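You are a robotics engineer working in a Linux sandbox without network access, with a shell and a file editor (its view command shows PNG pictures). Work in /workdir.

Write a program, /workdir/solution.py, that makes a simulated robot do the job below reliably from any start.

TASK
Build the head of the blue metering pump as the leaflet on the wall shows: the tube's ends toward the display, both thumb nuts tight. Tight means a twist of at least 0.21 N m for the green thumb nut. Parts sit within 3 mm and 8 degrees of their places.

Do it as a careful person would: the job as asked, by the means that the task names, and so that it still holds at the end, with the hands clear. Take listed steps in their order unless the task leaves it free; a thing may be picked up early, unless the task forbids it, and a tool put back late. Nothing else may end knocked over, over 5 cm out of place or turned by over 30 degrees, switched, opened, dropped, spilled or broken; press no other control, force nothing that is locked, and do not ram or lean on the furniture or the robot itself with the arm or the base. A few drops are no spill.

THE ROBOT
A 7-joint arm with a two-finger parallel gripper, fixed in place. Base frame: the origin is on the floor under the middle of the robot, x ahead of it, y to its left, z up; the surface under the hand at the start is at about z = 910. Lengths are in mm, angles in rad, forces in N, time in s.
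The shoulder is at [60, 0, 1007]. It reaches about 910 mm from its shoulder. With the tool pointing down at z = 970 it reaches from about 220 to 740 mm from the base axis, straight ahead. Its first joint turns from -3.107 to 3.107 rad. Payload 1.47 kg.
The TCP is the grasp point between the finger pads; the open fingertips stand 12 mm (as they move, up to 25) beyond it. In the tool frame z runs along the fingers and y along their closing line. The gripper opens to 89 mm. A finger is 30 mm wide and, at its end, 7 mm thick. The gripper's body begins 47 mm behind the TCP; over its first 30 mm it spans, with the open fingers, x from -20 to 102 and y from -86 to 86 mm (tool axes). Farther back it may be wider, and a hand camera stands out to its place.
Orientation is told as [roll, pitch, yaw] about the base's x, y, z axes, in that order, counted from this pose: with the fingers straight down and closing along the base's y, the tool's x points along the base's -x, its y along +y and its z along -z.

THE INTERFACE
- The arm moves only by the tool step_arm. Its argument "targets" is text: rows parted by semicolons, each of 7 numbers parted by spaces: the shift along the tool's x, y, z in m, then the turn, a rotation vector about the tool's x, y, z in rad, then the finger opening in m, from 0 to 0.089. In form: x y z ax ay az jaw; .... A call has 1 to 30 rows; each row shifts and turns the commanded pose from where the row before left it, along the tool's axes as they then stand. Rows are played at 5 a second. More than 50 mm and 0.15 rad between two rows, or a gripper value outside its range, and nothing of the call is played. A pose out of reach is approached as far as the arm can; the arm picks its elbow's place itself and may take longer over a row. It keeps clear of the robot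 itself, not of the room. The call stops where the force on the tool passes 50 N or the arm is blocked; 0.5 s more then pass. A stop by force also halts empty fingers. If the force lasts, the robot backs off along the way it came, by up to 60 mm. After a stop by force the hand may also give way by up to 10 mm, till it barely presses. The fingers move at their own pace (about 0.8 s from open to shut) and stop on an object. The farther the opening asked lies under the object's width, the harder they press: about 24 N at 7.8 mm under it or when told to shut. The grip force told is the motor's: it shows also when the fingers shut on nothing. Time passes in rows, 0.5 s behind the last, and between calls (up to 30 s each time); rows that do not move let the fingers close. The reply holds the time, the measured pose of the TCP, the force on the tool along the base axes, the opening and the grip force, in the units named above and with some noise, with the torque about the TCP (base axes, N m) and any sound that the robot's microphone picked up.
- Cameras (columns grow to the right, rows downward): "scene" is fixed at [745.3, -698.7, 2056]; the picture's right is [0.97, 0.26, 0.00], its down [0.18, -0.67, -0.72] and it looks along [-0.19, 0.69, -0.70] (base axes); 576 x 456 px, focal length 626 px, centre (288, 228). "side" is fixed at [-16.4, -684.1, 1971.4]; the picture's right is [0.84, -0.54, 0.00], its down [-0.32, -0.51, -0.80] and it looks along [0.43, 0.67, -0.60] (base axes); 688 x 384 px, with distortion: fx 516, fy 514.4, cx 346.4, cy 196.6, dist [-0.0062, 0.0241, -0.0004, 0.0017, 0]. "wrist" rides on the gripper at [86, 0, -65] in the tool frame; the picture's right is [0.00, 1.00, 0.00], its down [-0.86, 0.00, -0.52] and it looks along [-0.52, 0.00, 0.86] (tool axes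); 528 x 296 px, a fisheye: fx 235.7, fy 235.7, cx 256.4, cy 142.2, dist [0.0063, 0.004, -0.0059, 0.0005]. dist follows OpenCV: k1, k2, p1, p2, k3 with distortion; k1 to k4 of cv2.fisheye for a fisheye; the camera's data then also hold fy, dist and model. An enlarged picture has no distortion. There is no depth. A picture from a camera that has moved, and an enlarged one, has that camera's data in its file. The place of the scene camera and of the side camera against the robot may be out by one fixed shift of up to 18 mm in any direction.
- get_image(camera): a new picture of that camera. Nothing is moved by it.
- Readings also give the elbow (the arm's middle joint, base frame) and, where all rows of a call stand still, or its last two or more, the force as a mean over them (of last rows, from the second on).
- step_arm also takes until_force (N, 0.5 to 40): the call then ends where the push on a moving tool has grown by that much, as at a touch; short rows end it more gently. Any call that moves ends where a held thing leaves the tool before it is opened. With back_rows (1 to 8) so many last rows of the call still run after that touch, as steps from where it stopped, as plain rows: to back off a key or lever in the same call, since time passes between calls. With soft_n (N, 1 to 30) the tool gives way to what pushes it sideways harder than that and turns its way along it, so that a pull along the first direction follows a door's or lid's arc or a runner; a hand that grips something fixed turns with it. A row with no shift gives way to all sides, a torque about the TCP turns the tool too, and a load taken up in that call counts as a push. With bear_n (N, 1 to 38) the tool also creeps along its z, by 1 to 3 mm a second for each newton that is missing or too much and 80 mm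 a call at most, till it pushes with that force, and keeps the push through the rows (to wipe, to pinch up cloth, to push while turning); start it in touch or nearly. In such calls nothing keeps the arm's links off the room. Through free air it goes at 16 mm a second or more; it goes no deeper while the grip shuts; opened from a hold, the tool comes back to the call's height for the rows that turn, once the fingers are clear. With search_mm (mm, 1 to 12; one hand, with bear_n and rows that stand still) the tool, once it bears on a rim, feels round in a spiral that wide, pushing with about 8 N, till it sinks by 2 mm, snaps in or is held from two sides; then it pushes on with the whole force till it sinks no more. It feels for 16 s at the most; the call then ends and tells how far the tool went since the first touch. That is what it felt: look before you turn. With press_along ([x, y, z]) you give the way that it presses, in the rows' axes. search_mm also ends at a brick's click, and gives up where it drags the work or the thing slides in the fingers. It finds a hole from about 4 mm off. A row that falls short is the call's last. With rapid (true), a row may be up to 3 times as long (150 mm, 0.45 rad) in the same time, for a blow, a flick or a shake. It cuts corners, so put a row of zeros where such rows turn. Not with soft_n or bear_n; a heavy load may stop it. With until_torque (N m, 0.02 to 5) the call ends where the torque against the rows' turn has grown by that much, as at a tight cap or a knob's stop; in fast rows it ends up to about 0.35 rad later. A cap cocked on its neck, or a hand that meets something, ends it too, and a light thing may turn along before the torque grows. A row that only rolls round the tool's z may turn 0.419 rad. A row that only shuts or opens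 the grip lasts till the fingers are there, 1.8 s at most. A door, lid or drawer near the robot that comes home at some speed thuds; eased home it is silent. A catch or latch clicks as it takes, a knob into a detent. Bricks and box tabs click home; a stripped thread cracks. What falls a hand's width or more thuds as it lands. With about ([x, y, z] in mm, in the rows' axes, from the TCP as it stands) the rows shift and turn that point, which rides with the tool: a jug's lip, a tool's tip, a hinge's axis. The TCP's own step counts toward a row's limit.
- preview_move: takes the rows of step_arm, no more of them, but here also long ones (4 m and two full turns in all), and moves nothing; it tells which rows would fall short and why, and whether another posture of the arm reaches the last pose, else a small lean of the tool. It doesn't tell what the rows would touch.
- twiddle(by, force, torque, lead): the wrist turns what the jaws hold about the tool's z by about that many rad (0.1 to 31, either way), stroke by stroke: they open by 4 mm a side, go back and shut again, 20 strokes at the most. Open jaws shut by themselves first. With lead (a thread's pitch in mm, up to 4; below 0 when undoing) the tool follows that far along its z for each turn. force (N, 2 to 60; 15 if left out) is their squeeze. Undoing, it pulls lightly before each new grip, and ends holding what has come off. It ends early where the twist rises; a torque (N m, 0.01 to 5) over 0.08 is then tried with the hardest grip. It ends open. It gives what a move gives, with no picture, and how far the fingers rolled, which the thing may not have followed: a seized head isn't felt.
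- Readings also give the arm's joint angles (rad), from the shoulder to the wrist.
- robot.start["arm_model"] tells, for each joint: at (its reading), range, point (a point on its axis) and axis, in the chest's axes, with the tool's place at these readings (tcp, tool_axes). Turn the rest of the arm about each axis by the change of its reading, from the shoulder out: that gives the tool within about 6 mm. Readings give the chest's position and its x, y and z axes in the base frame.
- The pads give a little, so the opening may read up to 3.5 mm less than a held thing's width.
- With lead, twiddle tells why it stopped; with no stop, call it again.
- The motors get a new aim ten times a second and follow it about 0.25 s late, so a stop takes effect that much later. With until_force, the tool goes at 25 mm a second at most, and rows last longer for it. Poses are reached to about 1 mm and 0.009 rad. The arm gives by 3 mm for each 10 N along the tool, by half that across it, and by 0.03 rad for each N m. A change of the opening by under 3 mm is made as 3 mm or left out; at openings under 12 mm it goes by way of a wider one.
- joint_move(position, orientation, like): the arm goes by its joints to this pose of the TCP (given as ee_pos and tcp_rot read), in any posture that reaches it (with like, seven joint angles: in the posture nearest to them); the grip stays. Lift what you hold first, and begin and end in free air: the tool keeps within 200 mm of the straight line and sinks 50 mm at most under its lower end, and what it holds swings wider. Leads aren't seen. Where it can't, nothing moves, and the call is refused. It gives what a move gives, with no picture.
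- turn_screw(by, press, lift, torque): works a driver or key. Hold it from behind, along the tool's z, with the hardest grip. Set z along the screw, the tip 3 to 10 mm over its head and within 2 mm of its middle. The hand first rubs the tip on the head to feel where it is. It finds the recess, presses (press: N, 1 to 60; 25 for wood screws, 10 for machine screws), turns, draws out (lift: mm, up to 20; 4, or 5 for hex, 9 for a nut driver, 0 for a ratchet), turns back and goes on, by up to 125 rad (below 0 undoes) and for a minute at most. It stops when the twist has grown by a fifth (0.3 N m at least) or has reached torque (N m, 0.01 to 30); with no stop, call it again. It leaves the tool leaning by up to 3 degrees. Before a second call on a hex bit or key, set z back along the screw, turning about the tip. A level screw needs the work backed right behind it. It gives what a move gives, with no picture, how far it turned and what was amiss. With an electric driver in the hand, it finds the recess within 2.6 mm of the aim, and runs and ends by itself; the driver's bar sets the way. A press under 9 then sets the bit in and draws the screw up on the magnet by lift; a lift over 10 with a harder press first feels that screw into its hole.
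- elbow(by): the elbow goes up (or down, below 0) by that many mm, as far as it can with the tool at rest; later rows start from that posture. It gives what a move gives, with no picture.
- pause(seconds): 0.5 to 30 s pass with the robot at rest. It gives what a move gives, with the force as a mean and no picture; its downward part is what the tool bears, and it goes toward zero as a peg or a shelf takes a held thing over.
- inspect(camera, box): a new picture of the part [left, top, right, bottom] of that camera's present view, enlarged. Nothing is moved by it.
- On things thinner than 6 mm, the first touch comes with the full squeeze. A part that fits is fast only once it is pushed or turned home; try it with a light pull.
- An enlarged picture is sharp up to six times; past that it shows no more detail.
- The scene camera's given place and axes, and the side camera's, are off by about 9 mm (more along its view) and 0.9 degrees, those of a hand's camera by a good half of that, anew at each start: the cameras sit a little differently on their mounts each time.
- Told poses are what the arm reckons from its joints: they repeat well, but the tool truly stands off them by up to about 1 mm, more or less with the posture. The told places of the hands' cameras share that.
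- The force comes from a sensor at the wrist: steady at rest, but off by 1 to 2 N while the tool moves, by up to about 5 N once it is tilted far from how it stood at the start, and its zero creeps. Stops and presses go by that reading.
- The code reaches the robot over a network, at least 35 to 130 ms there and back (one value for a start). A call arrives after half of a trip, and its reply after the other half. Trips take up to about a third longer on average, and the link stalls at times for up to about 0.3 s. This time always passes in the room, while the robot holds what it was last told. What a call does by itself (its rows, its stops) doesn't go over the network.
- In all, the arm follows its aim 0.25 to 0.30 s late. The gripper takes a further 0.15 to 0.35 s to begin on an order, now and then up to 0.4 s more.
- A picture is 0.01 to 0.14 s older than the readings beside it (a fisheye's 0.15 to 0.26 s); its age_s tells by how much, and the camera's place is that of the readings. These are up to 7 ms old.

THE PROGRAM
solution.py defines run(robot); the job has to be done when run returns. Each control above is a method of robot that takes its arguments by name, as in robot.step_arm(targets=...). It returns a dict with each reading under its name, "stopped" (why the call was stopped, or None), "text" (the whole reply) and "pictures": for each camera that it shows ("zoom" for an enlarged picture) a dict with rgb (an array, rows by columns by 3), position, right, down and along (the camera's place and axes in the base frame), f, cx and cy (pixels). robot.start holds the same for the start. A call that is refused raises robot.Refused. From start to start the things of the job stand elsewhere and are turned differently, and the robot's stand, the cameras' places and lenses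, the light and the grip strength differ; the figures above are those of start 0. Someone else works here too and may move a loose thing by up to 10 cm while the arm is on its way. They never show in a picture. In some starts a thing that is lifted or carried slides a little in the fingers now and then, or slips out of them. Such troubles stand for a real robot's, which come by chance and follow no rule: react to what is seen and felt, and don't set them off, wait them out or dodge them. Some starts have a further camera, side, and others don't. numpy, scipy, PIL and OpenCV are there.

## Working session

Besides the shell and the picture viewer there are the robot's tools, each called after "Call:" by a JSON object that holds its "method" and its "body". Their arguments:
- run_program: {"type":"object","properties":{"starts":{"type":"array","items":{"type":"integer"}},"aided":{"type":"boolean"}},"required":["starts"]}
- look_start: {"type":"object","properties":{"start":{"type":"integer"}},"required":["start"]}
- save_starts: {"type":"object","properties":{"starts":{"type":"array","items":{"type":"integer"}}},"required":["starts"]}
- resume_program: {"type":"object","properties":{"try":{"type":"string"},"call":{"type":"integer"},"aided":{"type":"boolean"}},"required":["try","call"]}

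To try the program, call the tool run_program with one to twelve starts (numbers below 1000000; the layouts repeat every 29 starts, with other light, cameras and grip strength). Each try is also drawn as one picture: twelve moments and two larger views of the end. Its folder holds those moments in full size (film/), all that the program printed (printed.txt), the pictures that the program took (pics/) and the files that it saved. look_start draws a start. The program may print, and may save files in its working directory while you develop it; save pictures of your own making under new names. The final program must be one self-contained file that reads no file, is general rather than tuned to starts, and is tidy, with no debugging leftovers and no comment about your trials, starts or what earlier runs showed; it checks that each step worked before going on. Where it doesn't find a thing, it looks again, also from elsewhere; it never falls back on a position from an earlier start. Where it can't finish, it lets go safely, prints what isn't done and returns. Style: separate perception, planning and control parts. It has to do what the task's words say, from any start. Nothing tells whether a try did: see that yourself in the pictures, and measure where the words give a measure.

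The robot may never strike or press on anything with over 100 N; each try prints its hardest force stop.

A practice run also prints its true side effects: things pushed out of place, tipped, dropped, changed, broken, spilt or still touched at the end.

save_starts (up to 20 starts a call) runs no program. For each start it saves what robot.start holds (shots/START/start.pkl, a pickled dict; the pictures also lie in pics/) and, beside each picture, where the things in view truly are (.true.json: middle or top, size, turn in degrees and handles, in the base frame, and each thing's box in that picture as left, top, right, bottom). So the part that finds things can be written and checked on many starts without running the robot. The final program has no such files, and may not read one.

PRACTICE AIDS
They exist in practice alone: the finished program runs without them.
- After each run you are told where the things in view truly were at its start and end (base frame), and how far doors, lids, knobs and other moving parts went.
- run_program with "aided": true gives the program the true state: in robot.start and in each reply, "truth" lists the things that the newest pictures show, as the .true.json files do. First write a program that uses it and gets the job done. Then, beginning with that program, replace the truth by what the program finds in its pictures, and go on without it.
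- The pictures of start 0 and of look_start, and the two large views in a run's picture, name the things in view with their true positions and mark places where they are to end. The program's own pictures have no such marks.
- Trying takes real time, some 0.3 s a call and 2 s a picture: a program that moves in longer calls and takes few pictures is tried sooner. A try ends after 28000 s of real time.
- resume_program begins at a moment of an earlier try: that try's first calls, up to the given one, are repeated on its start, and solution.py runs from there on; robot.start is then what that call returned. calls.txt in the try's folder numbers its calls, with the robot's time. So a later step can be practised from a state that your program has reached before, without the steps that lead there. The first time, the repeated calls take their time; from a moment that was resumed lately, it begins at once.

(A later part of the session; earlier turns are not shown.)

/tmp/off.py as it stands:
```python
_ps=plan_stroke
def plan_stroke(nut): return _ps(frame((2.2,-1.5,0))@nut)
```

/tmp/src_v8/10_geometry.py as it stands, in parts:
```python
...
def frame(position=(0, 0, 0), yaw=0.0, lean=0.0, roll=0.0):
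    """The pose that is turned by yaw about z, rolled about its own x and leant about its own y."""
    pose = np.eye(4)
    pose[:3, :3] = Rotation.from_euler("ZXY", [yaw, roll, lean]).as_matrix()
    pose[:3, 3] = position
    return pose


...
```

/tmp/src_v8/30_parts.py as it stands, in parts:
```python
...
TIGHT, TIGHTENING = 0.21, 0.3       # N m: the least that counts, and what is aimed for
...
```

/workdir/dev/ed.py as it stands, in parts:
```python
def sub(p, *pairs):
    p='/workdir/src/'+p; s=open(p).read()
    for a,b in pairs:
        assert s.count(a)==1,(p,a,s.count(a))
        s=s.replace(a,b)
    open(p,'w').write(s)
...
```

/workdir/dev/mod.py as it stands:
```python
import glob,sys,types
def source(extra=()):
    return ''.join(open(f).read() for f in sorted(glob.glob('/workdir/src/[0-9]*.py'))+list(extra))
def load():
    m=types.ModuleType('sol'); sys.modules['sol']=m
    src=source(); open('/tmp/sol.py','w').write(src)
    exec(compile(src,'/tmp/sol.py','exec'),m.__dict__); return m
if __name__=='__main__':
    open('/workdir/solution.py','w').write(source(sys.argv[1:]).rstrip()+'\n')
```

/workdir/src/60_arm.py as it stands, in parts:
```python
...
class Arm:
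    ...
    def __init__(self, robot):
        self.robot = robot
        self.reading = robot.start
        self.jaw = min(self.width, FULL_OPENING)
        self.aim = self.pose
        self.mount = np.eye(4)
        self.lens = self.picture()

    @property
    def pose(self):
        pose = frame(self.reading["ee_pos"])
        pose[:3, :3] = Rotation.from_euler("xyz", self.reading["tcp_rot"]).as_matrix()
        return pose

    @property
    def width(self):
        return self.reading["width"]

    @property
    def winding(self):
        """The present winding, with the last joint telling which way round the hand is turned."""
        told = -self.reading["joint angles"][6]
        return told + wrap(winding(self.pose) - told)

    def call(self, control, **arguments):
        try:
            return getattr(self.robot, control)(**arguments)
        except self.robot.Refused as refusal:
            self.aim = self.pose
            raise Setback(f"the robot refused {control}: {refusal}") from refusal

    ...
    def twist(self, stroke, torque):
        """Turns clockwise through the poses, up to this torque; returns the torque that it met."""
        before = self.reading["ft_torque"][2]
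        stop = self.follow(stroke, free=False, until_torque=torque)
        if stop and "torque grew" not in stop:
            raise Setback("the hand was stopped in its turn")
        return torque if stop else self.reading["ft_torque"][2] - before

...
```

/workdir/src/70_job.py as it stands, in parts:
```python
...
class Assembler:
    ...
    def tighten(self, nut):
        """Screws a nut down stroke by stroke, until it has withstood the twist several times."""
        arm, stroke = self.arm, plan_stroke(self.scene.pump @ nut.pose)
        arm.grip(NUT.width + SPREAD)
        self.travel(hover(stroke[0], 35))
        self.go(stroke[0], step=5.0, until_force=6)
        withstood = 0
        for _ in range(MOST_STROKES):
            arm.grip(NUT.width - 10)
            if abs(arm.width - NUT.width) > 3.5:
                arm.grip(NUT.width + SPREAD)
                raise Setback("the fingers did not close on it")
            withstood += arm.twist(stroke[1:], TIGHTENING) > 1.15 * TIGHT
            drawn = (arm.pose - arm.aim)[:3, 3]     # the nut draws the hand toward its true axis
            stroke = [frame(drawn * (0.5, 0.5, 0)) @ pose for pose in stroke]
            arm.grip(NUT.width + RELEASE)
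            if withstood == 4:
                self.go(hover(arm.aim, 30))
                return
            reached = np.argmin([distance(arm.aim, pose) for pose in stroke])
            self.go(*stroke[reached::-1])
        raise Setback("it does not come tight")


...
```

```bash
cd /workdir/runs; grep -v STOP 060_start109/log.txt | cut -c1-330; grep -v STOP 061_start144/log.txt | cut -c1-330; awk '$1>=218 && $1<=250' 060_start109/joints.txt | cut -c1-60; awk '$1>=450 && $1<=480' 061_start144/joints.txt | cut -c1-60
```

```text
#181 t=319.3 survey  at [411.4 -385.3 1209.4 y135 l1]
  #217 calibrate: mount=[ 0.51  1.54  2.66  0.34 -0.71  0.37]
  #217 map_bench: pump [447.8 -350.4 977.6 y-46 l-0] thu[385.7 -221.3 917.5 y0 l-0]
#217 t=354.2 install thumb nut at [426.2 -334.5 1126.9 y-114 l0]
  ALREADY SEATED thumb nut 6.0
#217 t=354.2 tighten thumb nut at [426.2 -334.5 1126.9 y-114 l0]
  twists n=28 lean=-0.0 0.06/3 0.05/4 0.04/3 0.01/4 -0.01/3 0.01/0 0.02/0 -0.01/1 0.02/1 0.01/1 -0.01/2 0.02/4 -0.01/1 0.00/1 0.01/1 0.01/1 0.00/1 0.02/1 0.02/4 0.02/1 0.03/1 -0.02/1 -0.01/3 -0.03/1 -0.03/1 0.01/1 0.20/1 0.30/1 at 0.22
  twists n=1 lean=-0.0 0.30/1 at 0.24
  twists n=1 lean=-0.0 0.30/1 at 0.25
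  twists n=1 lean=-0.0 0.30/1 at 0.31
  #345 refine: thumb nut off=[ 0.19 -0.02 -0.05] agree=0.75
#345 t=651.3 install thumb nut at [409.7 -387.5 1078.1 y155 l0]
  #345 plan_transfer: hand=[382.1 -220.3 939.5 y165 l9] roll=-0.00 wind=0.34 slack=316 room=15.0 seat=[482.6 -311.6 1043.5 y149 l9]
  #348 identify: thumb nut off=[0.36 0.11] at [ 386.08 -221.21  917.56] tilt=0 agree=0.86
  #351 refine: thumb nut off=[ 0.25 -0.09  0.02] agree=0.75
#352 t=665.2 insert thumb nut at [382.2 -220.2 939.8 y165 l9]
  #354 fit: plate change=[0.18 0.06 0.11] -0.21 n=64 agree=1.00
  #355 find_in_hand: thumb nut change=[ 0.69 -0.34  0.01] [-0.01 -0.17  0.  ] agree=0.72
  #362 refine: thumb nut off=[ 0.31  0.14 -0.08] agree=0.94
#362 t=680.7 tighten thumb nut at [483.1 -311.5 1079.7 y149 l9]
  twists n=29 lean=-0.0 0.04/4 0.05/3 -0.01/4 0.01/6 0.02/5 0.02/1 0.03/4 -0.01/1 0.01/1 0.02/4 0.00/1 0.03/1 0.03/1 0.01/1 0.01/1 0.00/1 0.01/4 0.00/1 0.06/4 0.02/1 0.02/1 0.00/1 0.00/1 0.00/1 -0.02/1 0.00/1 0.06/1 0.16/1 0.30/1 at 0.24
  twists n=1 lean=-0.0 0.30/1 at 0.24
  twists n=1 lean=-0.0 0.30/1 at 0.24
  twists n=1 lean=-0.0 0.30/0 at 0.23
  #494 refine: thumb nut off=[-0.    0.25 -0.01] agree=0.81
#494 t=966.8 let_go  at [486.5 -313.1 1078.2 y170 l0]
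The pump head is built.
#412 t=746.7 survey  at [308.8 619.4 1210.2 y-119 l22]
  #448 calibrate: mount=[ 0.53  1.61  1.82 -0.21 -0.01  0.01]
  #448 map_bench: pump [350.5 590.1 977.2 y45 l-0] 
#448 t=780.3 install thumb nut at [326.6 543.2 1125.4 y-7 l-0]
  ALREADY SEATED thumb nut 6.0
#448 t=780.3 tighten thumb nut at [326.6 543.2 1125.4 y-7 l-0]
  twists n=27 lean=0.2 0.03/4 0.08/5 0.06/4 0.08/5 0.10/6 0.11/5 0.06/6 0.09/6 0.08/5 0.08/6 0.06/4 0.08/4 0.10/7 0.10/4 0.07/5 0.08/6 0.13/6 0.11/5 0.09/7 0.07/5 0.08/6 0.10/7 0.09/5 0.10/6 0.10/6 0.12/6 0.30/0 at 0.70
  twists n=1 lean=0.2 0.30/2 at 0.15
  twists n=1 lean=0.2 0.30/1 at 0.22
  twists n=1 lean=0.2 0.30/1 at 0.20
  #572 refine: thumb nut off=[-0.45 -0.15  0.01] agree=0.12
thumb nut: it is not seen at its seat
#572 t=1070.3 let_go  at [310.3 620.4 1077.6 y-83 l12]
#573 t=1072.3 survey  at [308.2 616.4 1210.2 y-85 l22]
  #608 calibrate: mount=[ 0.64  2.05  1.21 -0.13 -0.03  0.05]
  #608 map_bench: pump [349.0 589.7 977.6 y46 l-0] 
#608 t=1105.7 install thumb nut at [327.1 544.8 1122.5 y-7 l-0]
  ALREADY SEATED thumb nut 0.0
#608 t=1105.7 tighten thumb nut at [327.1 544.8 1122.5 y-7 l-0]
  twists n=1 lean=0.2 0.30/1 at 0.24
  twists n=1 lean=0.2 0.30/1 at 0.23
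  twists n=1 lean=0.2 0.30/1 at 0.23
  twists n=1 lean=0.2 0.30/1 at 0.21
  #628 refine: thumb nut off=[ 0.21 -0.06  0.02] agree=0.70
#628 t=1148.8 let_go  at [312.1 620.8 1078.1 y-84 l11]
The pump head is built.
218 step [426.2, -334.5, 1126.9] [0.0, 0.002, -1.986] [-0.59
219 step [412.1, -388.2, 1083.5] [-0.003, 0.003, 3.009] [-0.
220 step [412.2, -388.5, 1048.3] [-0.003, 0.003, 3.009] [-0.
221 step [412.7, -387.6, 1048.5] [0.002, -0.003, 3.009] [-0.
222 step [410.0, -390.0, 1048.0] [0.004, 0.003, 1.601] [-0.4
223 step [412.5, -388.5, 1048.0] [0.004, 0.004, 1.609] [-0.4
224 step [411.4, -389.4, 1048.4] [0.005, 0.0, 3.004] [-0.578
225 step [411.7, -387.7, 1048.6] [0.0, -0.002, 3.007] [-0.57
226 step [410.0, -389.2, 1048.2] [0.0, -0.002, 1.601] [-0.49
227 step [411.3, -389.7, 1048.3] [0.0, -0.002, 1.607] [-0.49
228 step [410.6, -389.0, 1048.0] [0.002, -0.003, 3.005] [-0.
229 step [411.0, -387.5, 1048.3] [0.0, -0.004, 3.008] [-0.56
230 step [409.9, -388.5, 1047.7] [0.0, -0.009, 1.607] [-0.48
231 step [410.2, -389.3, 1048.9] [-0.004, 0.0, 1.608] [-0.48
232 step [410.5, -388.8, 1048.5] [-0.001, 0.0, 3.004] [-0.56
233 step [410.2, -387.3, 1048.4] [-0.005, -0.002, 3.005] [-0
234 step [409.8, -387.8, 1048.0] [0.0, -0.007, 1.608] [-0.47
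235 step [409.7, -388.9, 1048.4] [-0.002, -0.002, 1.607] [-0
236 step [410.0, -388.6, 1048.0] [0.0, -0.002, 3.004] [-0.55
237 step [410.5, -387.3, 1047.9] [-0.003, -0.003, 3.005] [-0
238 step [409.7, -387.9, 1047.6] [-0.002, -0.002, 1.611] [-0
239 step [410.0, -388.3, 1048.3] [-0.002, -0.002, 1.611] [-0
240 step [409.7, -388.3, 1048.2] [0.002, -0.002, 3.005] [-0.
241 step [410.2, -387.5, 1048.1] [-0.002, -0.002, 3.007] [-0
242 step [410.0, -387.5, 1047.9] [-0.004, -0.002, 1.611] [-0
243 step [410.0, -387.5, 1047.9] [-0.004, -0.002, 1.609] [-0
244 step [409.9, -387.7, 1048.2] [-0.002, -0.002, 3.006] [-0
245 step [409.9, -387.5, 1048.2] [-0.002, -0.002, 3.006] [-0
246 step [410.1, -387.3, 1048.0] [-0.002, -0.005, 1.609] [-0
247 step [410.1, -387.3, 1048.0] [-0.002, -0.005, 1.609] [-0
248 step [410.3, -387.5, 1048.0] [-0.002, 0.002, 3.007] [-0.
249 step [410.3, -387.5, 1048.0] [-0.002, 0.002, 3.007] [-0.
250 step [410.1, -387.6, 1047.8] [-0.004, 0.0, 1.611] [-0.45
450 step [316.8, 621.7, 1082.9] [0.003, 0.197, -1.255] [0.81
451 step [316.7, 621.6, 1047.4] [0.002, 0.197, -1.255] [0.68
452 step [314.9, 621.2, 1047.5] [0.0, 0.197, -1.262] [0.686,
453 step [306.2, 624.6, 1047.2] [-0.003, 0.195, -2.655] [0.9
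454 step [306.3, 624.6, 1047.2] [-0.003, 0.195, -2.655] [0.9
455 step [314.4, 620.6, 1047.1] [0.002, 0.202, -1.257] [0.69
456 step [314.8, 621.0, 1047.6] [0.003, 0.204, -1.257] [0.69
457 step [306.3, 624.9, 1047.0] [0.003, 0.201, -2.658] [0.94
458 step [306.3, 624.9, 1047.0] [0.003, 0.201, -2.658] [0.95
459 step [312.7, 620.8, 1047.7] [-0.002, 0.201, -1.259] [0.7
460 step [314.6, 621.4, 1048.0] [0.002, 0.202, -1.262] [0.70
461 step [306.4, 624.9, 1047.7] [-0.002, 0.204, -2.663] [0.9
462 step [306.3, 623.9, 1047.5] [-0.003, 0.204, -2.663] [0.9
463 step [312.6, 621.3, 1047.5] [0.0, 0.203, -1.258] [0.707,
464 step [314.6, 621.5, 1047.5] [0.004, 0.202, -1.26] [0.707
465 step [306.2, 624.9, 1047.3] [0.0, 0.204, -2.662] [0.958,
466 step [306.1, 625.0, 1047.2] [0.002, 0.204, -2.662] [0.96
467 step [312.0, 620.6, 1047.7] [-0.002, 0.2, -1.258] [0.714
468 step [314.6, 621.1, 1047.8] [0.003, 0.201, -1.262] [0.71
469 step [306.0, 624.7, 1047.5] [0.002, 0.206, -2.658] [0.98
470 step [306.0, 624.7, 1047.5] [0.002, 0.206, -2.658] [0.98
471 step [310.9, 620.4, 1047.6] [-0.002, 0.199, -1.262] [0.7
472 step [314.8, 621.1, 1048.0] [0.005, 0.202, -1.267] [0.73
473 step [305.7, 624.6, 1047.7] [0.004, 0.206, -2.658] [1.00
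474 step [305.6, 624.6, 1047.7] [0.007, 0.206, -2.658] [1.01
475 step [311.6, 620.5, 1047.6] [0.004, 0.203, -1.26] [0.745
476 step [314.6, 620.6, 1047.9] [0.009, 0.204, -1.265] [0.74
477 step [305.6, 624.6, 1047.6] [0.005, 0.205, -2.653] [1.02
478 step [305.6, 624.6, 1047.5] [0.007, 0.202, -2.653] [1.02
479 step [310.9, 620.5, 1047.5] [-0.002, 0.199, -1.26] [0.76
480 step [314.7, 620.6, 1048.1] [0.004, 0.199, -1.265] [0.76
```

```bash
cd /workdir/runs; awk '$1>=480 && $1<=500' 061_start144/joints.txt | cut -c1-170; awk '$1>=548 && $1<=632' 061_start144/joints.txt | grep -v "^5[789]\|^60[0-7]"| cut -c1-150; grep -n "^ *4[5-7][0-9] " 061_start144/calls.txt | cut -c1-200 | head; head -3 061_start144/calls.txt | cut -c1-300
```

```text
480 step [314.7, 620.6, 1048.1] [0.004, 0.199, -1.265] [0.768, 0.702, 0.689, 0.986, -0.321, 1.405, -0.559] [195.1, 177.1, 1205.0] 27.7 
481 step [305.3, 624.3, 1047.5] [0.003, 0.206, -2.653] [1.04, 0.646, 0.372, 0.981, -0.38, 1.417, 0.873] [152.9, 196.1, 1211.0] 27.7 
482 step [305.2, 624.4, 1047.5] [0.007, 0.206, -2.651] [1.044, 0.651, 0.372, 0.972, -0.382, 1.422, 0.871] [153.0, 197.2, 1209.9] 35.6 
483 step [310.5, 620.5, 1047.5] [0.0, 0.199, -1.257] [0.782, 0.695, 0.663, 0.991, -0.297, 1.403, -0.571] [192.9, 177.1, 1205.9] 35.6 
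484 step [314.4, 621.0, 1048.1] [0.005, 0.201, -1.26] [0.782, 0.695, 0.66, 0.988, -0.3, 1.4, -0.571] [192.9, 177.1, 1205.9] 28.1 
485 step [305.5, 624.4, 1047.4] [-0.002, 0.208, -2.656] [1.051, 0.639, 0.347, 0.991, -0.361, 1.405, 0.869] [151.0, 195.0, 1212.9] 28.1 
486 step [305.5, 624.5, 1047.5] [0.0, 0.206, -2.656] [1.052, 0.642, 0.346, 0.984, -0.361, 1.41, 0.869] [151.0, 195.0, 1212.1] 36.0 
487 step [310.9, 620.5, 1047.3] [0.002, 0.201, -1.257] [0.791, 0.682, 0.639, 1.004, -0.278, 1.391, -0.578] [191.0, 177.1, 1207.8] 36.0 
488 step [314.2, 621.2, 1047.6] [0.009, 0.203, -1.262] [0.789, 0.684, 0.635, 1.0, -0.281, 1.386, -0.576] [191.0, 177.1, 1207.8] 27.7 
489 step [305.9, 624.4, 1047.2] [-0.003, 0.206, -2.651] [1.059, 0.634, 0.326, 0.995, -0.344, 1.4, 0.857] [150.0, 195.2, 1214.0] 27.7 
490 step [305.9, 624.4, 1047.2] [-0.003, 0.206, -2.651] [1.061, 0.635, 0.325, 0.993, -0.344, 1.401, 0.857] [150.0, 195.0, 1213.2] 35.6 
491 step [310.5, 619.8, 1047.4] [0.0, 0.197, -1.257] [0.801, 0.679, 0.616, 1.002, -0.262, 1.395, -0.586] [188.9, 177.1, 1208.1] 35.6 
492 step [314.4, 619.8, 1047.6] [0.007, 0.199, -1.26] [0.799, 0.679, 0.613, 0.998, -0.265, 1.391, -0.585] [189.9, 177.1, 1208.0] 26.6 
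493 step [304.7, 623.9, 1047.3] [0.003, 0.201, -2.653] [1.077, 0.639, 0.304, 0.981, -0.333, 1.412, 0.855] [148.3, 197.0, 1212.0] 26.6 
494 step [304.7, 624.0, 1047.4] [0.003, 0.201, -2.653] [1.077, 0.641, 0.304, 0.979, -0.333, 1.414, 0.853] [148.3, 197.0, 1212.0] 36.4 
495 step [310.3, 619.4, 1047.8] [0.002, 0.201, -1.26] [0.806, 0.667, 0.599, 1.014, -0.246, 1.382, -0.586] [187.9, 176.0, 1210.9] 36.4 
496 step [314.5, 619.5, 1048.3] [0.009, 0.202, -1.265] [0.805, 0.667, 0.595, 1.012, -0.25, 1.379, -0.586] [188.0, 176.0, 1210.0] 27.7 
497 step [304.4, 624.0, 1047.9] [0.003, 0.201, -2.656] [1.087, 0.639, 0.286, 0.977, -0.323, 1.414, 0.853] [147.0, 197.0, 1212.0] 27.7 
498 step [304.4, 624.0, 1047.9] [0.005, 0.201, -2.656] [1.089, 0.642, 0.286, 0.97, -0.325, 1.419, 0.853] [147.1, 198.1, 1211.1] 35.6 
499 step [310.5, 619.8, 1047.1] [0.002, 0.2, -1.255] [0.815, 0.665, 0.583, 1.012, -0.237, 1.382, -0.597] [186.9, 177.0, 1210.0] 36.0 
500 step [314.3, 620.2, 1047.6] [0.01, 0.202, -1.258] [0.815, 0.667, 0.579, 1.009, -0.241, 1.377, -0.595] [186.9, 177.0, 1210.0] 28.1 
548 step [313.1, 619.3, 1047.5] [0.007, 0.199, -1.262] [0.855, 0.648, 0.503, 1.016, -0.187, 1.374, -0.614] [180.9, 177.9, 1213.0] 27.7 
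549 step [303.3, 623.2, 1047.1] [0.003, 0.204, -2.651] [1.129, 0.62, 0.208, 1.002, -0.272, 1.393, 0.831] [141.0, 195.9, 1215.9] 27.7 
550 step [303.2, 623.2, 1047.1] [0.003, 0.204, -2.651] [1.129, 0.621, 0.208, 1.002, -0.272, 1.393, 0.831] [140.9, 197.0, 1215.0] 35.6 
551 step [308.6, 619.2, 1047.5] [0.002, 0.204, -1.258] [0.852, 0.641, 0.506, 1.028, -0.178, 1.368, -0.616] [180.1, 176.0, 1214.1] 36.0 
552 step [312.9, 619.1, 1048.2] [0.007, 0.201, -1.262] [0.855, 0.646, 0.501, 1.018, -0.185, 1.372, -0.616] [181.2, 177.0, 1213.0] 27.4 
553 step [303.3, 623.3, 1047.8] [0.004, 0.203, -2.655] [1.131, 0.621, 0.204, 0.997, -0.271, 1.398, 0.833] [141.1, 196.9, 1215.0] 27.4 
554 step [303.2, 623.3, 1047.7] [0.004, 0.203, -2.653] [1.131, 0.623, 0.204, 0.995, -0.271, 1.398, 0.831] [141.1, 196.9, 1215.0] 36.4 
555 step [308.7, 619.6, 1047.6] [0.0, 0.197, -1.255] [0.86, 0.651, 0.503, 1.007, -0.182, 1.386, -0.62] [180.0, 179.1, 1212.1] 36.4 
556 step [313.2, 618.3, 1048.0] [0.007, 0.197, -1.26] [0.857, 0.646, 0.497, 1.016, -0.183, 1.377, -0.618] [181.0, 178.0, 1213.0] 27.7 
557 step [307.2, 618.5, 1047.7] [0.005, 0.201, -1.953] [0.963, 0.553, 0.358, 1.141, -0.211, 1.278, 0.106] [156.9, 171.1, 1230.0] 27.7 stopped in row 7
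558 step [307.2, 618.5, 1047.7] [0.006, 0.201, -1.944] [0.962, 0.553, 0.36, 1.141, -0.211, 1.278, 0.096] [156.9, 171.1, 1230.0] 36.4 
559 step [309.2, 620.6, 1047.3] [-0.002, 0.201, -1.255] [0.86, 0.656, 0.503, 1.002, -0.18, 1.384, -0.62] [181.0, 180.0, 1210.9] 36.4 
560 step [312.2, 621.4, 1048.1] [0.004, 0.204, -1.258] [0.86, 0.656, 0.499, 1.0, -0.183, 1.379, -0.62] [181.0, 180.0, 1210.9] 27.7 
561 step [311.5, 621.3, 1047.8] [0.004, 0.199, -1.407] [0.878, 0.632, 0.469, 1.037, -0.185, 1.349, -0.466] [175.9, 177.0, 1216.2] 27.4 stopped in row 
562 step [311.5, 621.3, 1047.8] [0.003, 0.199, -1.398] [0.876, 0.632, 0.471, 1.035, -0.185, 1.351, -0.476] [176.9, 177.0, 1216.1] 36.4 
563 step [309.4, 620.5, 1047.7] [-0.005, 0.199, -1.25] [0.862, 0.66, 0.503, 0.993, -0.18, 1.391, -0.627] [181.0, 180.9, 1210.0] 36.4 
564 step [312.5, 621.4, 1047.8] [0.002, 0.202, -1.253] [0.862, 0.661, 0.499, 0.993, -0.183, 1.386, -0.625] [182.2, 180.9, 1209.9] 27.7 
565 step [311.1, 621.5, 1048.0] [0.005, 0.206, -1.473] [0.88, 0.609, 0.457, 1.072, -0.182, 1.319, -0.4] [174.1, 173.7, 1220.0] 27.4 stopped in row 3: 
566 step [311.1, 621.6, 1048.1] [0.005, 0.206, -1.473] [0.88, 0.609, 0.457, 1.072, -0.182, 1.319, -0.4] [174.1, 173.7, 1220.0] 36.4 
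567 step [308.5, 620.6, 1047.2] [0.0, 0.199, -1.259] [0.862, 0.651, 0.501, 1.009, -0.182, 1.379, -0.616] [180.0, 179.1, 1212.0] 36.4 
568 step [312.3, 621.4, 1047.6] [0.007, 0.202, -1.262] [0.86, 0.653, 0.497, 1.007, -0.183, 1.374, -0.616] [180.9, 179.0, 1211.9] 27.7 
569 step [311.0, 620.2, 1047.6] [0.007, 0.202, -1.452] [0.878, 0.611, 0.461, 1.072, -0.183, 1.325, -0.421] [173.9, 174.1, 1220.1] 27.4 stopped in row 
609 step [327.1, 544.8, 1122.6] [-0.002, -0.001, -0.128] [0.799, 0.754, 0.885, 0.642, -0.597, 1.901, -1.703] [188.0, 190.0, 1198.0] 40.3 
610 step [315.2, 620.2, 1083.3] [0.0, 0.202, -1.255] [0.784, 0.799, 0.853, 0.761, -0.478, 1.58, -0.538] [198.0, 193.0, 1187.0] 40.3 
611 step [314.5, 620.3, 1048.2] [0.0, 0.203, -1.253] [0.689, 0.757, 0.873, 0.976, -0.456, 1.436, -0.517] [209.0, 175.0, 1197.0] 40.3 
612 step [313.0, 619.8, 1048.0] [-0.002, 0.201, -1.251] [0.689, 0.757, 0.873, 0.976, -0.454, 1.44, -0.517] [209.0, 175.0, 1197.0] 28.1 
613 step [311.3, 620.3, 1048.1] [-0.002, 0.196, -1.496] [0.682, 0.721, 0.866, 1.038, -0.476, 1.395, -0.253] [205.0, 168.9, 1205.1] 27.4 stopped in row
614 step [311.3, 620.3, 1048.1] [-0.002, 0.196, -1.496] [0.682, 0.721, 0.866, 1.038, -0.476, 1.395, -0.253] [205.0, 168.9, 1205.1] 36.4 
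615 step [314.9, 620.6, 1047.8] [0.0, 0.198, -1.253] [0.688, 0.773, 0.897, 0.96, -0.482, 1.452, -0.51] [209.9, 175.9, 1194.0] 36.4 
616 step [312.9, 620.0, 1048.2] [-0.003, 0.195, -1.25] [0.688, 0.773, 0.897, 0.96, -0.48, 1.456, -0.51] [209.9, 175.9, 1194.0] 28.1 
617 step [311.2, 620.2, 1048.0] [-0.001, 0.201, -1.482] [0.681, 0.714, 0.857, 1.049, -0.463, 1.384, -0.271] [204.0, 168.1, 1206.0] 27.4 stopped in row
618 step [311.0, 619.9, 1048.1] [0.0, 0.2, -1.477] [0.679, 0.712, 0.859, 1.051, -0.463, 1.382, -0.276] [204.0, 168.1, 1206.0] 36.4 
619 step [314.9, 620.6, 1047.8] [0.0, 0.201, -1.248] [0.688, 0.766, 0.885, 0.967, -0.469, 1.443, -0.518] [210.0, 175.0, 1194.9] 36.4 
620 step [313.2, 619.7, 1048.1] [-0.004, 0.199, -1.246] [0.688, 0.766, 0.887, 0.967, -0.466, 1.449, -0.518] [210.0, 176.1, 1194.8] 28.1 
621 step [311.1, 619.9, 1047.9] [-0.002, 0.195, -1.484] [0.693, 0.712, 0.84, 1.04, -0.454, 1.389, -0.272] [203.0, 168.8, 1206.0] 27.4 stopped in row 3
622 step [311.2, 619.9, 1047.9] [-0.002, 0.196, -1.475] [0.693, 0.714, 0.841, 1.038, -0.454, 1.391, -0.283] [203.0, 168.8, 1206.0] 36.4 
623 step [315.1, 619.9, 1048.4] [0.0, 0.203, -1.249] [0.686, 0.759, 0.874, 0.976, -0.456, 1.436, -0.52] [208.9, 174.0, 1197.0] 36.4 
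624 step [313.3, 619.5, 1048.3] [-0.002, 0.201, -1.248] [0.688, 0.757, 0.876, 0.977, -0.454, 1.438, -0.52] [208.9, 174.0, 1197.0] 28.1 
625 step [311.4, 620.8, 1048.1] [-0.007, 0.199, -1.471] [0.698, 0.714, 0.829, 1.031, -0.442, 1.391, -0.293] [203.0, 170.1, 1204.9] 27.4 stopped in row
626 step [311.4, 620.8, 1048.1] [-0.007, 0.197, -1.463] [0.698, 0.716, 0.831, 1.03, -0.442, 1.393, -0.302] [203.0, 170.1, 1204.9] 36.4 
627 step [312.1, 620.8, 1078.1] [-0.007, 0.199, -1.471] [0.764, 0.74, 0.812, 0.874, -0.449, 1.501, -0.311] [196.2, 183.1, 1198.9] 36.4 
629 step [310.4, 616.2, 1210.1] [0.093, 0.391, -1.464] [0.829, 0.654, 0.805, 0.654, -0.447, 1.553, -0.33] [172.1, 177.8, 1217.0] 36.4 
450:450 800.9 s step_arm
451:451 803.5 s step_arm
452:452 804.8 s step_arm
453:453 807.8 s step_arm
454:454 809.4 s step_arm
455:455 812.9 s step_arm
456:456 814.1 s step_arm
457:457 817.1 s step_arm
458:458 819.1 s step_arm
459:459 822.6 s step_arm
1 0.1 s get_image
2 0.1 s get_image
3 4.8 s step_arm
```

```bash
cd /workdir/dev; cat > /tmp/p2.py <<'E'
from ed import *
sub('60_arm.py',
('''    def call(self, control''','''    @property
    def drawn(self):
        """How far a fixed thing in the fingers has drawn the hand along its closing line."""
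        closing = self.aim[:3, 1]
        return closing * (closing @ (self.pose - self.aim)[:3, 3])

    def call(self, control'''))
sub('70_job.py',
('''            withstood += arm.twist(stroke[1:], TIGHTENING) > 1.15 * TIGHT
            drawn = (arm.pose - arm.aim)[:3, 3]     # the nut draws the hand toward its true axis
            stroke = [frame(drawn * (0.5, 0.5, 0)) @ pose for pose in stroke]
''','''            drawn = arm.drawn                       # the nut draws the hand toward its true axis
            withstood += arm.twist(stroke[1:], TIGHTENING) > 1.15 * TIGHT
            stroke = [frame(0.4 * (drawn + arm.drawn)) @ pose for pose in stroke]
'''))
E
PYTHONPATH=. python3 /tmp/p2.py; python3 res.py 059_start109:179 059_start144:410 /tmp/off.py
```

```text
059_start109:179 317.2 fitted ['rotor', 'roller', 'roller', 'roller', 'roller', 'cassette', 'cover']
059_start144:410 744.7 fitted ['rotor', 'roller', 'roller', 'roller', 'roller', 'cassette', 'cover', 'thumb nut']
```

Call:
{"method": "resume_program", "body": {"try": "059_start144", "call": 410}}

```text
start 144: the program ran to its end; ended at 1069 s after 167 calls; force stops 0; side effects: none; picture: runs/062_start144/film.png
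truly, at the start (base frame, mm): yellow pump rotor middle [138.0, 500.0, 924.0], turned -41.0 degrees; pump roller middle [531.0, 373.0, 919.0], turned -165.0 degrees; pump roller middle [396.0, 409.0, 919.0], turned -129.0 degrees; pump roller middle [436.0, 391.0, 919.0], turned 145.0 degrees; pump roller middle [422.0, 478.0, 919.0], turned -52.0 degrees; red tube cassette middle [173.0, 674.0, 925.0], turned 161.0 degrees; clear pump cover middle [314.0, 781.0, 931.0], turned -45.0 degrees; green thumb nut middle [319.0, 465.0, 918.0], turned -13.0 degrees; green thumb nut middle [335.0, 300.0, 918.0], turned 147.0 degrees; metering pump middle [350.0, 591.0, 971.0], turned -45.0 degrees
truly, at the end (base frame, mm): yellow pump rotor middle [350.0, 591.0, 992.0], turned -45.0 degrees; pump roller middle [365.0, 575.0, 997.0], turned 151.0 degrees; pump roller middle [335.0, 606.0, 997.0], turned -142.0 degrees; pump roller middle [335.0, 575.0, 997.0], turned 163.0 degrees; pump roller middle [366.0, 606.0, 997.0], turned -33.0 degrees; red tube cassette middle [351.0, 591.0, 993.0], turned -45.0 degrees; clear pump cover middle [350.0, 591.0, 1011.0], turned -45.0 degrees; green thumb nut middle [387.0, 553.0, 1022.0], turned -17.0 degrees; green thumb nut middle [313.0, 628.0, 1022.0], turned 143.0 degrees; metering pump middle [350.0, 591.0, 971.0], turned -45.0 degrees; cover rest middle [314.0, 781.0, 919.0], turned -45.0 degrees; medium measuring cylinder middle [544.0, 729.0, 1010.0], turned -45.0 degrees; kitchen scale tare button middle [388.0, 834.0, 929.0], slid to -0.0 (shut 0.0, open 2.0); leaflet middle [572.0, 976.0, 1285.0], turned -45.0 degrees; kitchen scale middle [410.0, 934.0, 919.0], turned -45.0 degrees; reagent bottle cap middle [664.0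, 821.0, 1040.0], turned -53.0 degrees
truly, parts that move: kitchen scale tare button slides from 0 (shut) to 2 (open) mm: -0 at the start, -0 to -0 on the way, -0 at the end; top wide drawer slides from 0 (shut) to 420 (open) mm: 0 at the start, 0 to 0 on the way, 0 at the end
The pump head is built.
```

```bash
cd /workdir/runs; grep -v STOP 062_start144/log.txt | cut -c1-330; awk '$1>=450 && $1<=490' 062_start144/joints.txt | cut -c1-60
```

```text
#412 t=746.7 survey  at [308.4 619.3 1210.4 y-119 l23]
  #448 calibrate: mount=[ 1.1   1.73  2.2  -0.13 -0.11 -0.04]
  #448 map_bench: pump [350.4 590.3 977.1 y45 l-0] 
#448 t=780.3 install thumb nut at [326.1 543.8 1124.9 y-8 l0]
  ALREADY SEATED thumb nut 6.0
#448 t=780.3 tighten thumb nut at [326.1 543.8 1124.9 y-8 l0]
  twists n=28 lean=0.2 0.03/4 0.03/3 0.07/4 0.07/4 0.07/5 0.06/2 0.04/5 0.02/4 0.08/4 0.07/3 0.10/3 0.04/1 0.07/5 0.09/4 0.02/2 0.03/3 0.02/4 0.05/2 0.04/2 0.08/4 0.04/5 0.06/4 0.04/2 0.01/3 0.06/5 -0.02/2 0.14/2 0.30/2 at 0.20
  twists n=1 lean=0.2 0.30/1 at 0.11
  twists n=1 lean=0.2 0.30/1 at 0.18
  twists n=1 lean=0.2 0.30/0 at 0.20
  #576 refine: thumb nut off=[ 0.16  0.16 -0.04] agree=0.80
#576 t=1066.6 let_go  at [312.6 623.3 1077.3 y-83 l11]
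The pump head is built.
450 step [316.5, 621.5, 1082.7] [-0.002, 0.199, -1.259] [0.8
451 step [316.6, 621.0, 1047.9] [0.002, 0.201, -1.258] [0.68
452 step [314.9, 620.8, 1047.8] [-0.002, 0.201, -1.257] [0.6
453 step [306.0, 624.7, 1047.4] [0.0, 0.198, -2.65] [0.939, 
454 step [306.0, 624.7, 1047.4] [0.0, 0.198, -2.65] [0.939, 
455 step [315.1, 621.4, 1047.0] [0.004, 0.201, -1.259] [0.70
456 step [314.8, 621.3, 1047.1] [0.004, 0.201, -1.259] [0.70
457 step [306.3, 624.8, 1046.6] [0.002, 0.197, -2.655] [0.95
458 step [308.8, 624.3, 1047.4] [-0.005, 0.201, -2.658] [0.9
459 step [314.3, 621.0, 1047.4] [0.005, 0.199, -1.257] [0.70
460 step [314.6, 621.1, 1047.6] [0.005, 0.199, -1.257] [0.70
461 step [306.2, 624.8, 1047.1] [0.002, 0.202, -2.655] [0.95
462 step [306.3, 624.8, 1047.1] [0.0, 0.202, -2.656] [0.955,
463 step [313.8, 621.9, 1047.2] [0.002, 0.201, -1.255] [0.71
464 step [314.4, 622.0, 1047.4] [0.003, 0.201, -1.257] [0.71
465 step [307.1, 625.2, 1047.0] [0.002, 0.199, -2.658] [0.98
466 step [308.0, 624.4, 1047.4] [0.002, 0.199, -2.658] [0.98
467 step [313.9, 621.9, 1047.3] [-0.002, 0.201, -1.258] [0.7
468 step [314.5, 622.0, 1047.5] [0.0, 0.201, -1.258] [0.717,
469 step [307.0, 625.1, 1047.2] [0.0, 0.201, -2.657] [0.981,
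470 step [308.1, 624.0, 1047.4] [0.0, 0.201, -2.657] [0.977,
471 step [313.7, 621.5, 1047.3] [0.0, 0.199, -1.258] [0.712,
472 step [314.5, 621.7, 1047.7] [0.002, 0.201, -1.26] [0.712
473 step [306.5, 625.1, 1047.3] [0.003, 0.199, -2.656] [0.98
474 step [307.7, 623.9, 1047.4] [0.004, 0.199, -2.658] [0.97
475 step [314.0, 621.9, 1047.0] [-0.002, 0.199, -1.258] [0.7
476 step [314.5, 622.0, 1047.7] [0.0, 0.201, -1.258] [0.717,
477 step [307.1, 625.2, 1047.6] [-0.003, 0.201, -2.66] [0.97
478 step [307.0, 624.0, 1047.3] [-0.003, 0.202, -2.66] [0.97
479 step [313.7, 621.2, 1047.5] [0.003, 0.204, -1.26] [0.705
480 step [314.5, 621.5, 1047.5] [0.005, 0.204, -1.262] [0.70
481 step [306.7, 625.0, 1047.3] [0.003, 0.197, -2.656] [0.98
482 step [307.4, 624.3, 1047.7] [0.003, 0.197, -2.656] [0.98
483 step [313.2, 621.8, 1047.1] [0.0, 0.195, -1.257] [0.724,
484 step [314.4, 622.1, 1047.5] [0.002, 0.197, -1.258] [0.72
485 step [307.0, 625.0, 1047.0] [0.0, 0.197, -2.66] [0.983, 
486 step [307.9, 623.8, 1047.4] [0.0, 0.197, -2.66] [0.979, 
487 step [314.0, 621.3, 1047.4] [0.0, 0.201, -1.257] [0.714,
488 step [314.5, 621.6, 1047.7] [0.002, 0.201, -1.258] [0.71
489 step [306.7, 625.3, 1047.3] [0.002, 0.197, -2.658] [0.98
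490 step [307.5, 624.1, 1047.9] [0.003, 0.197, -2.658] [0.98
```

```bash
cd /workdir/dev; python3 mod.py /workdir/dev/log.py; cd ..; python3 -c "import solution"; cp -r src /tmp/src_v9
```

```text
(no output)
```

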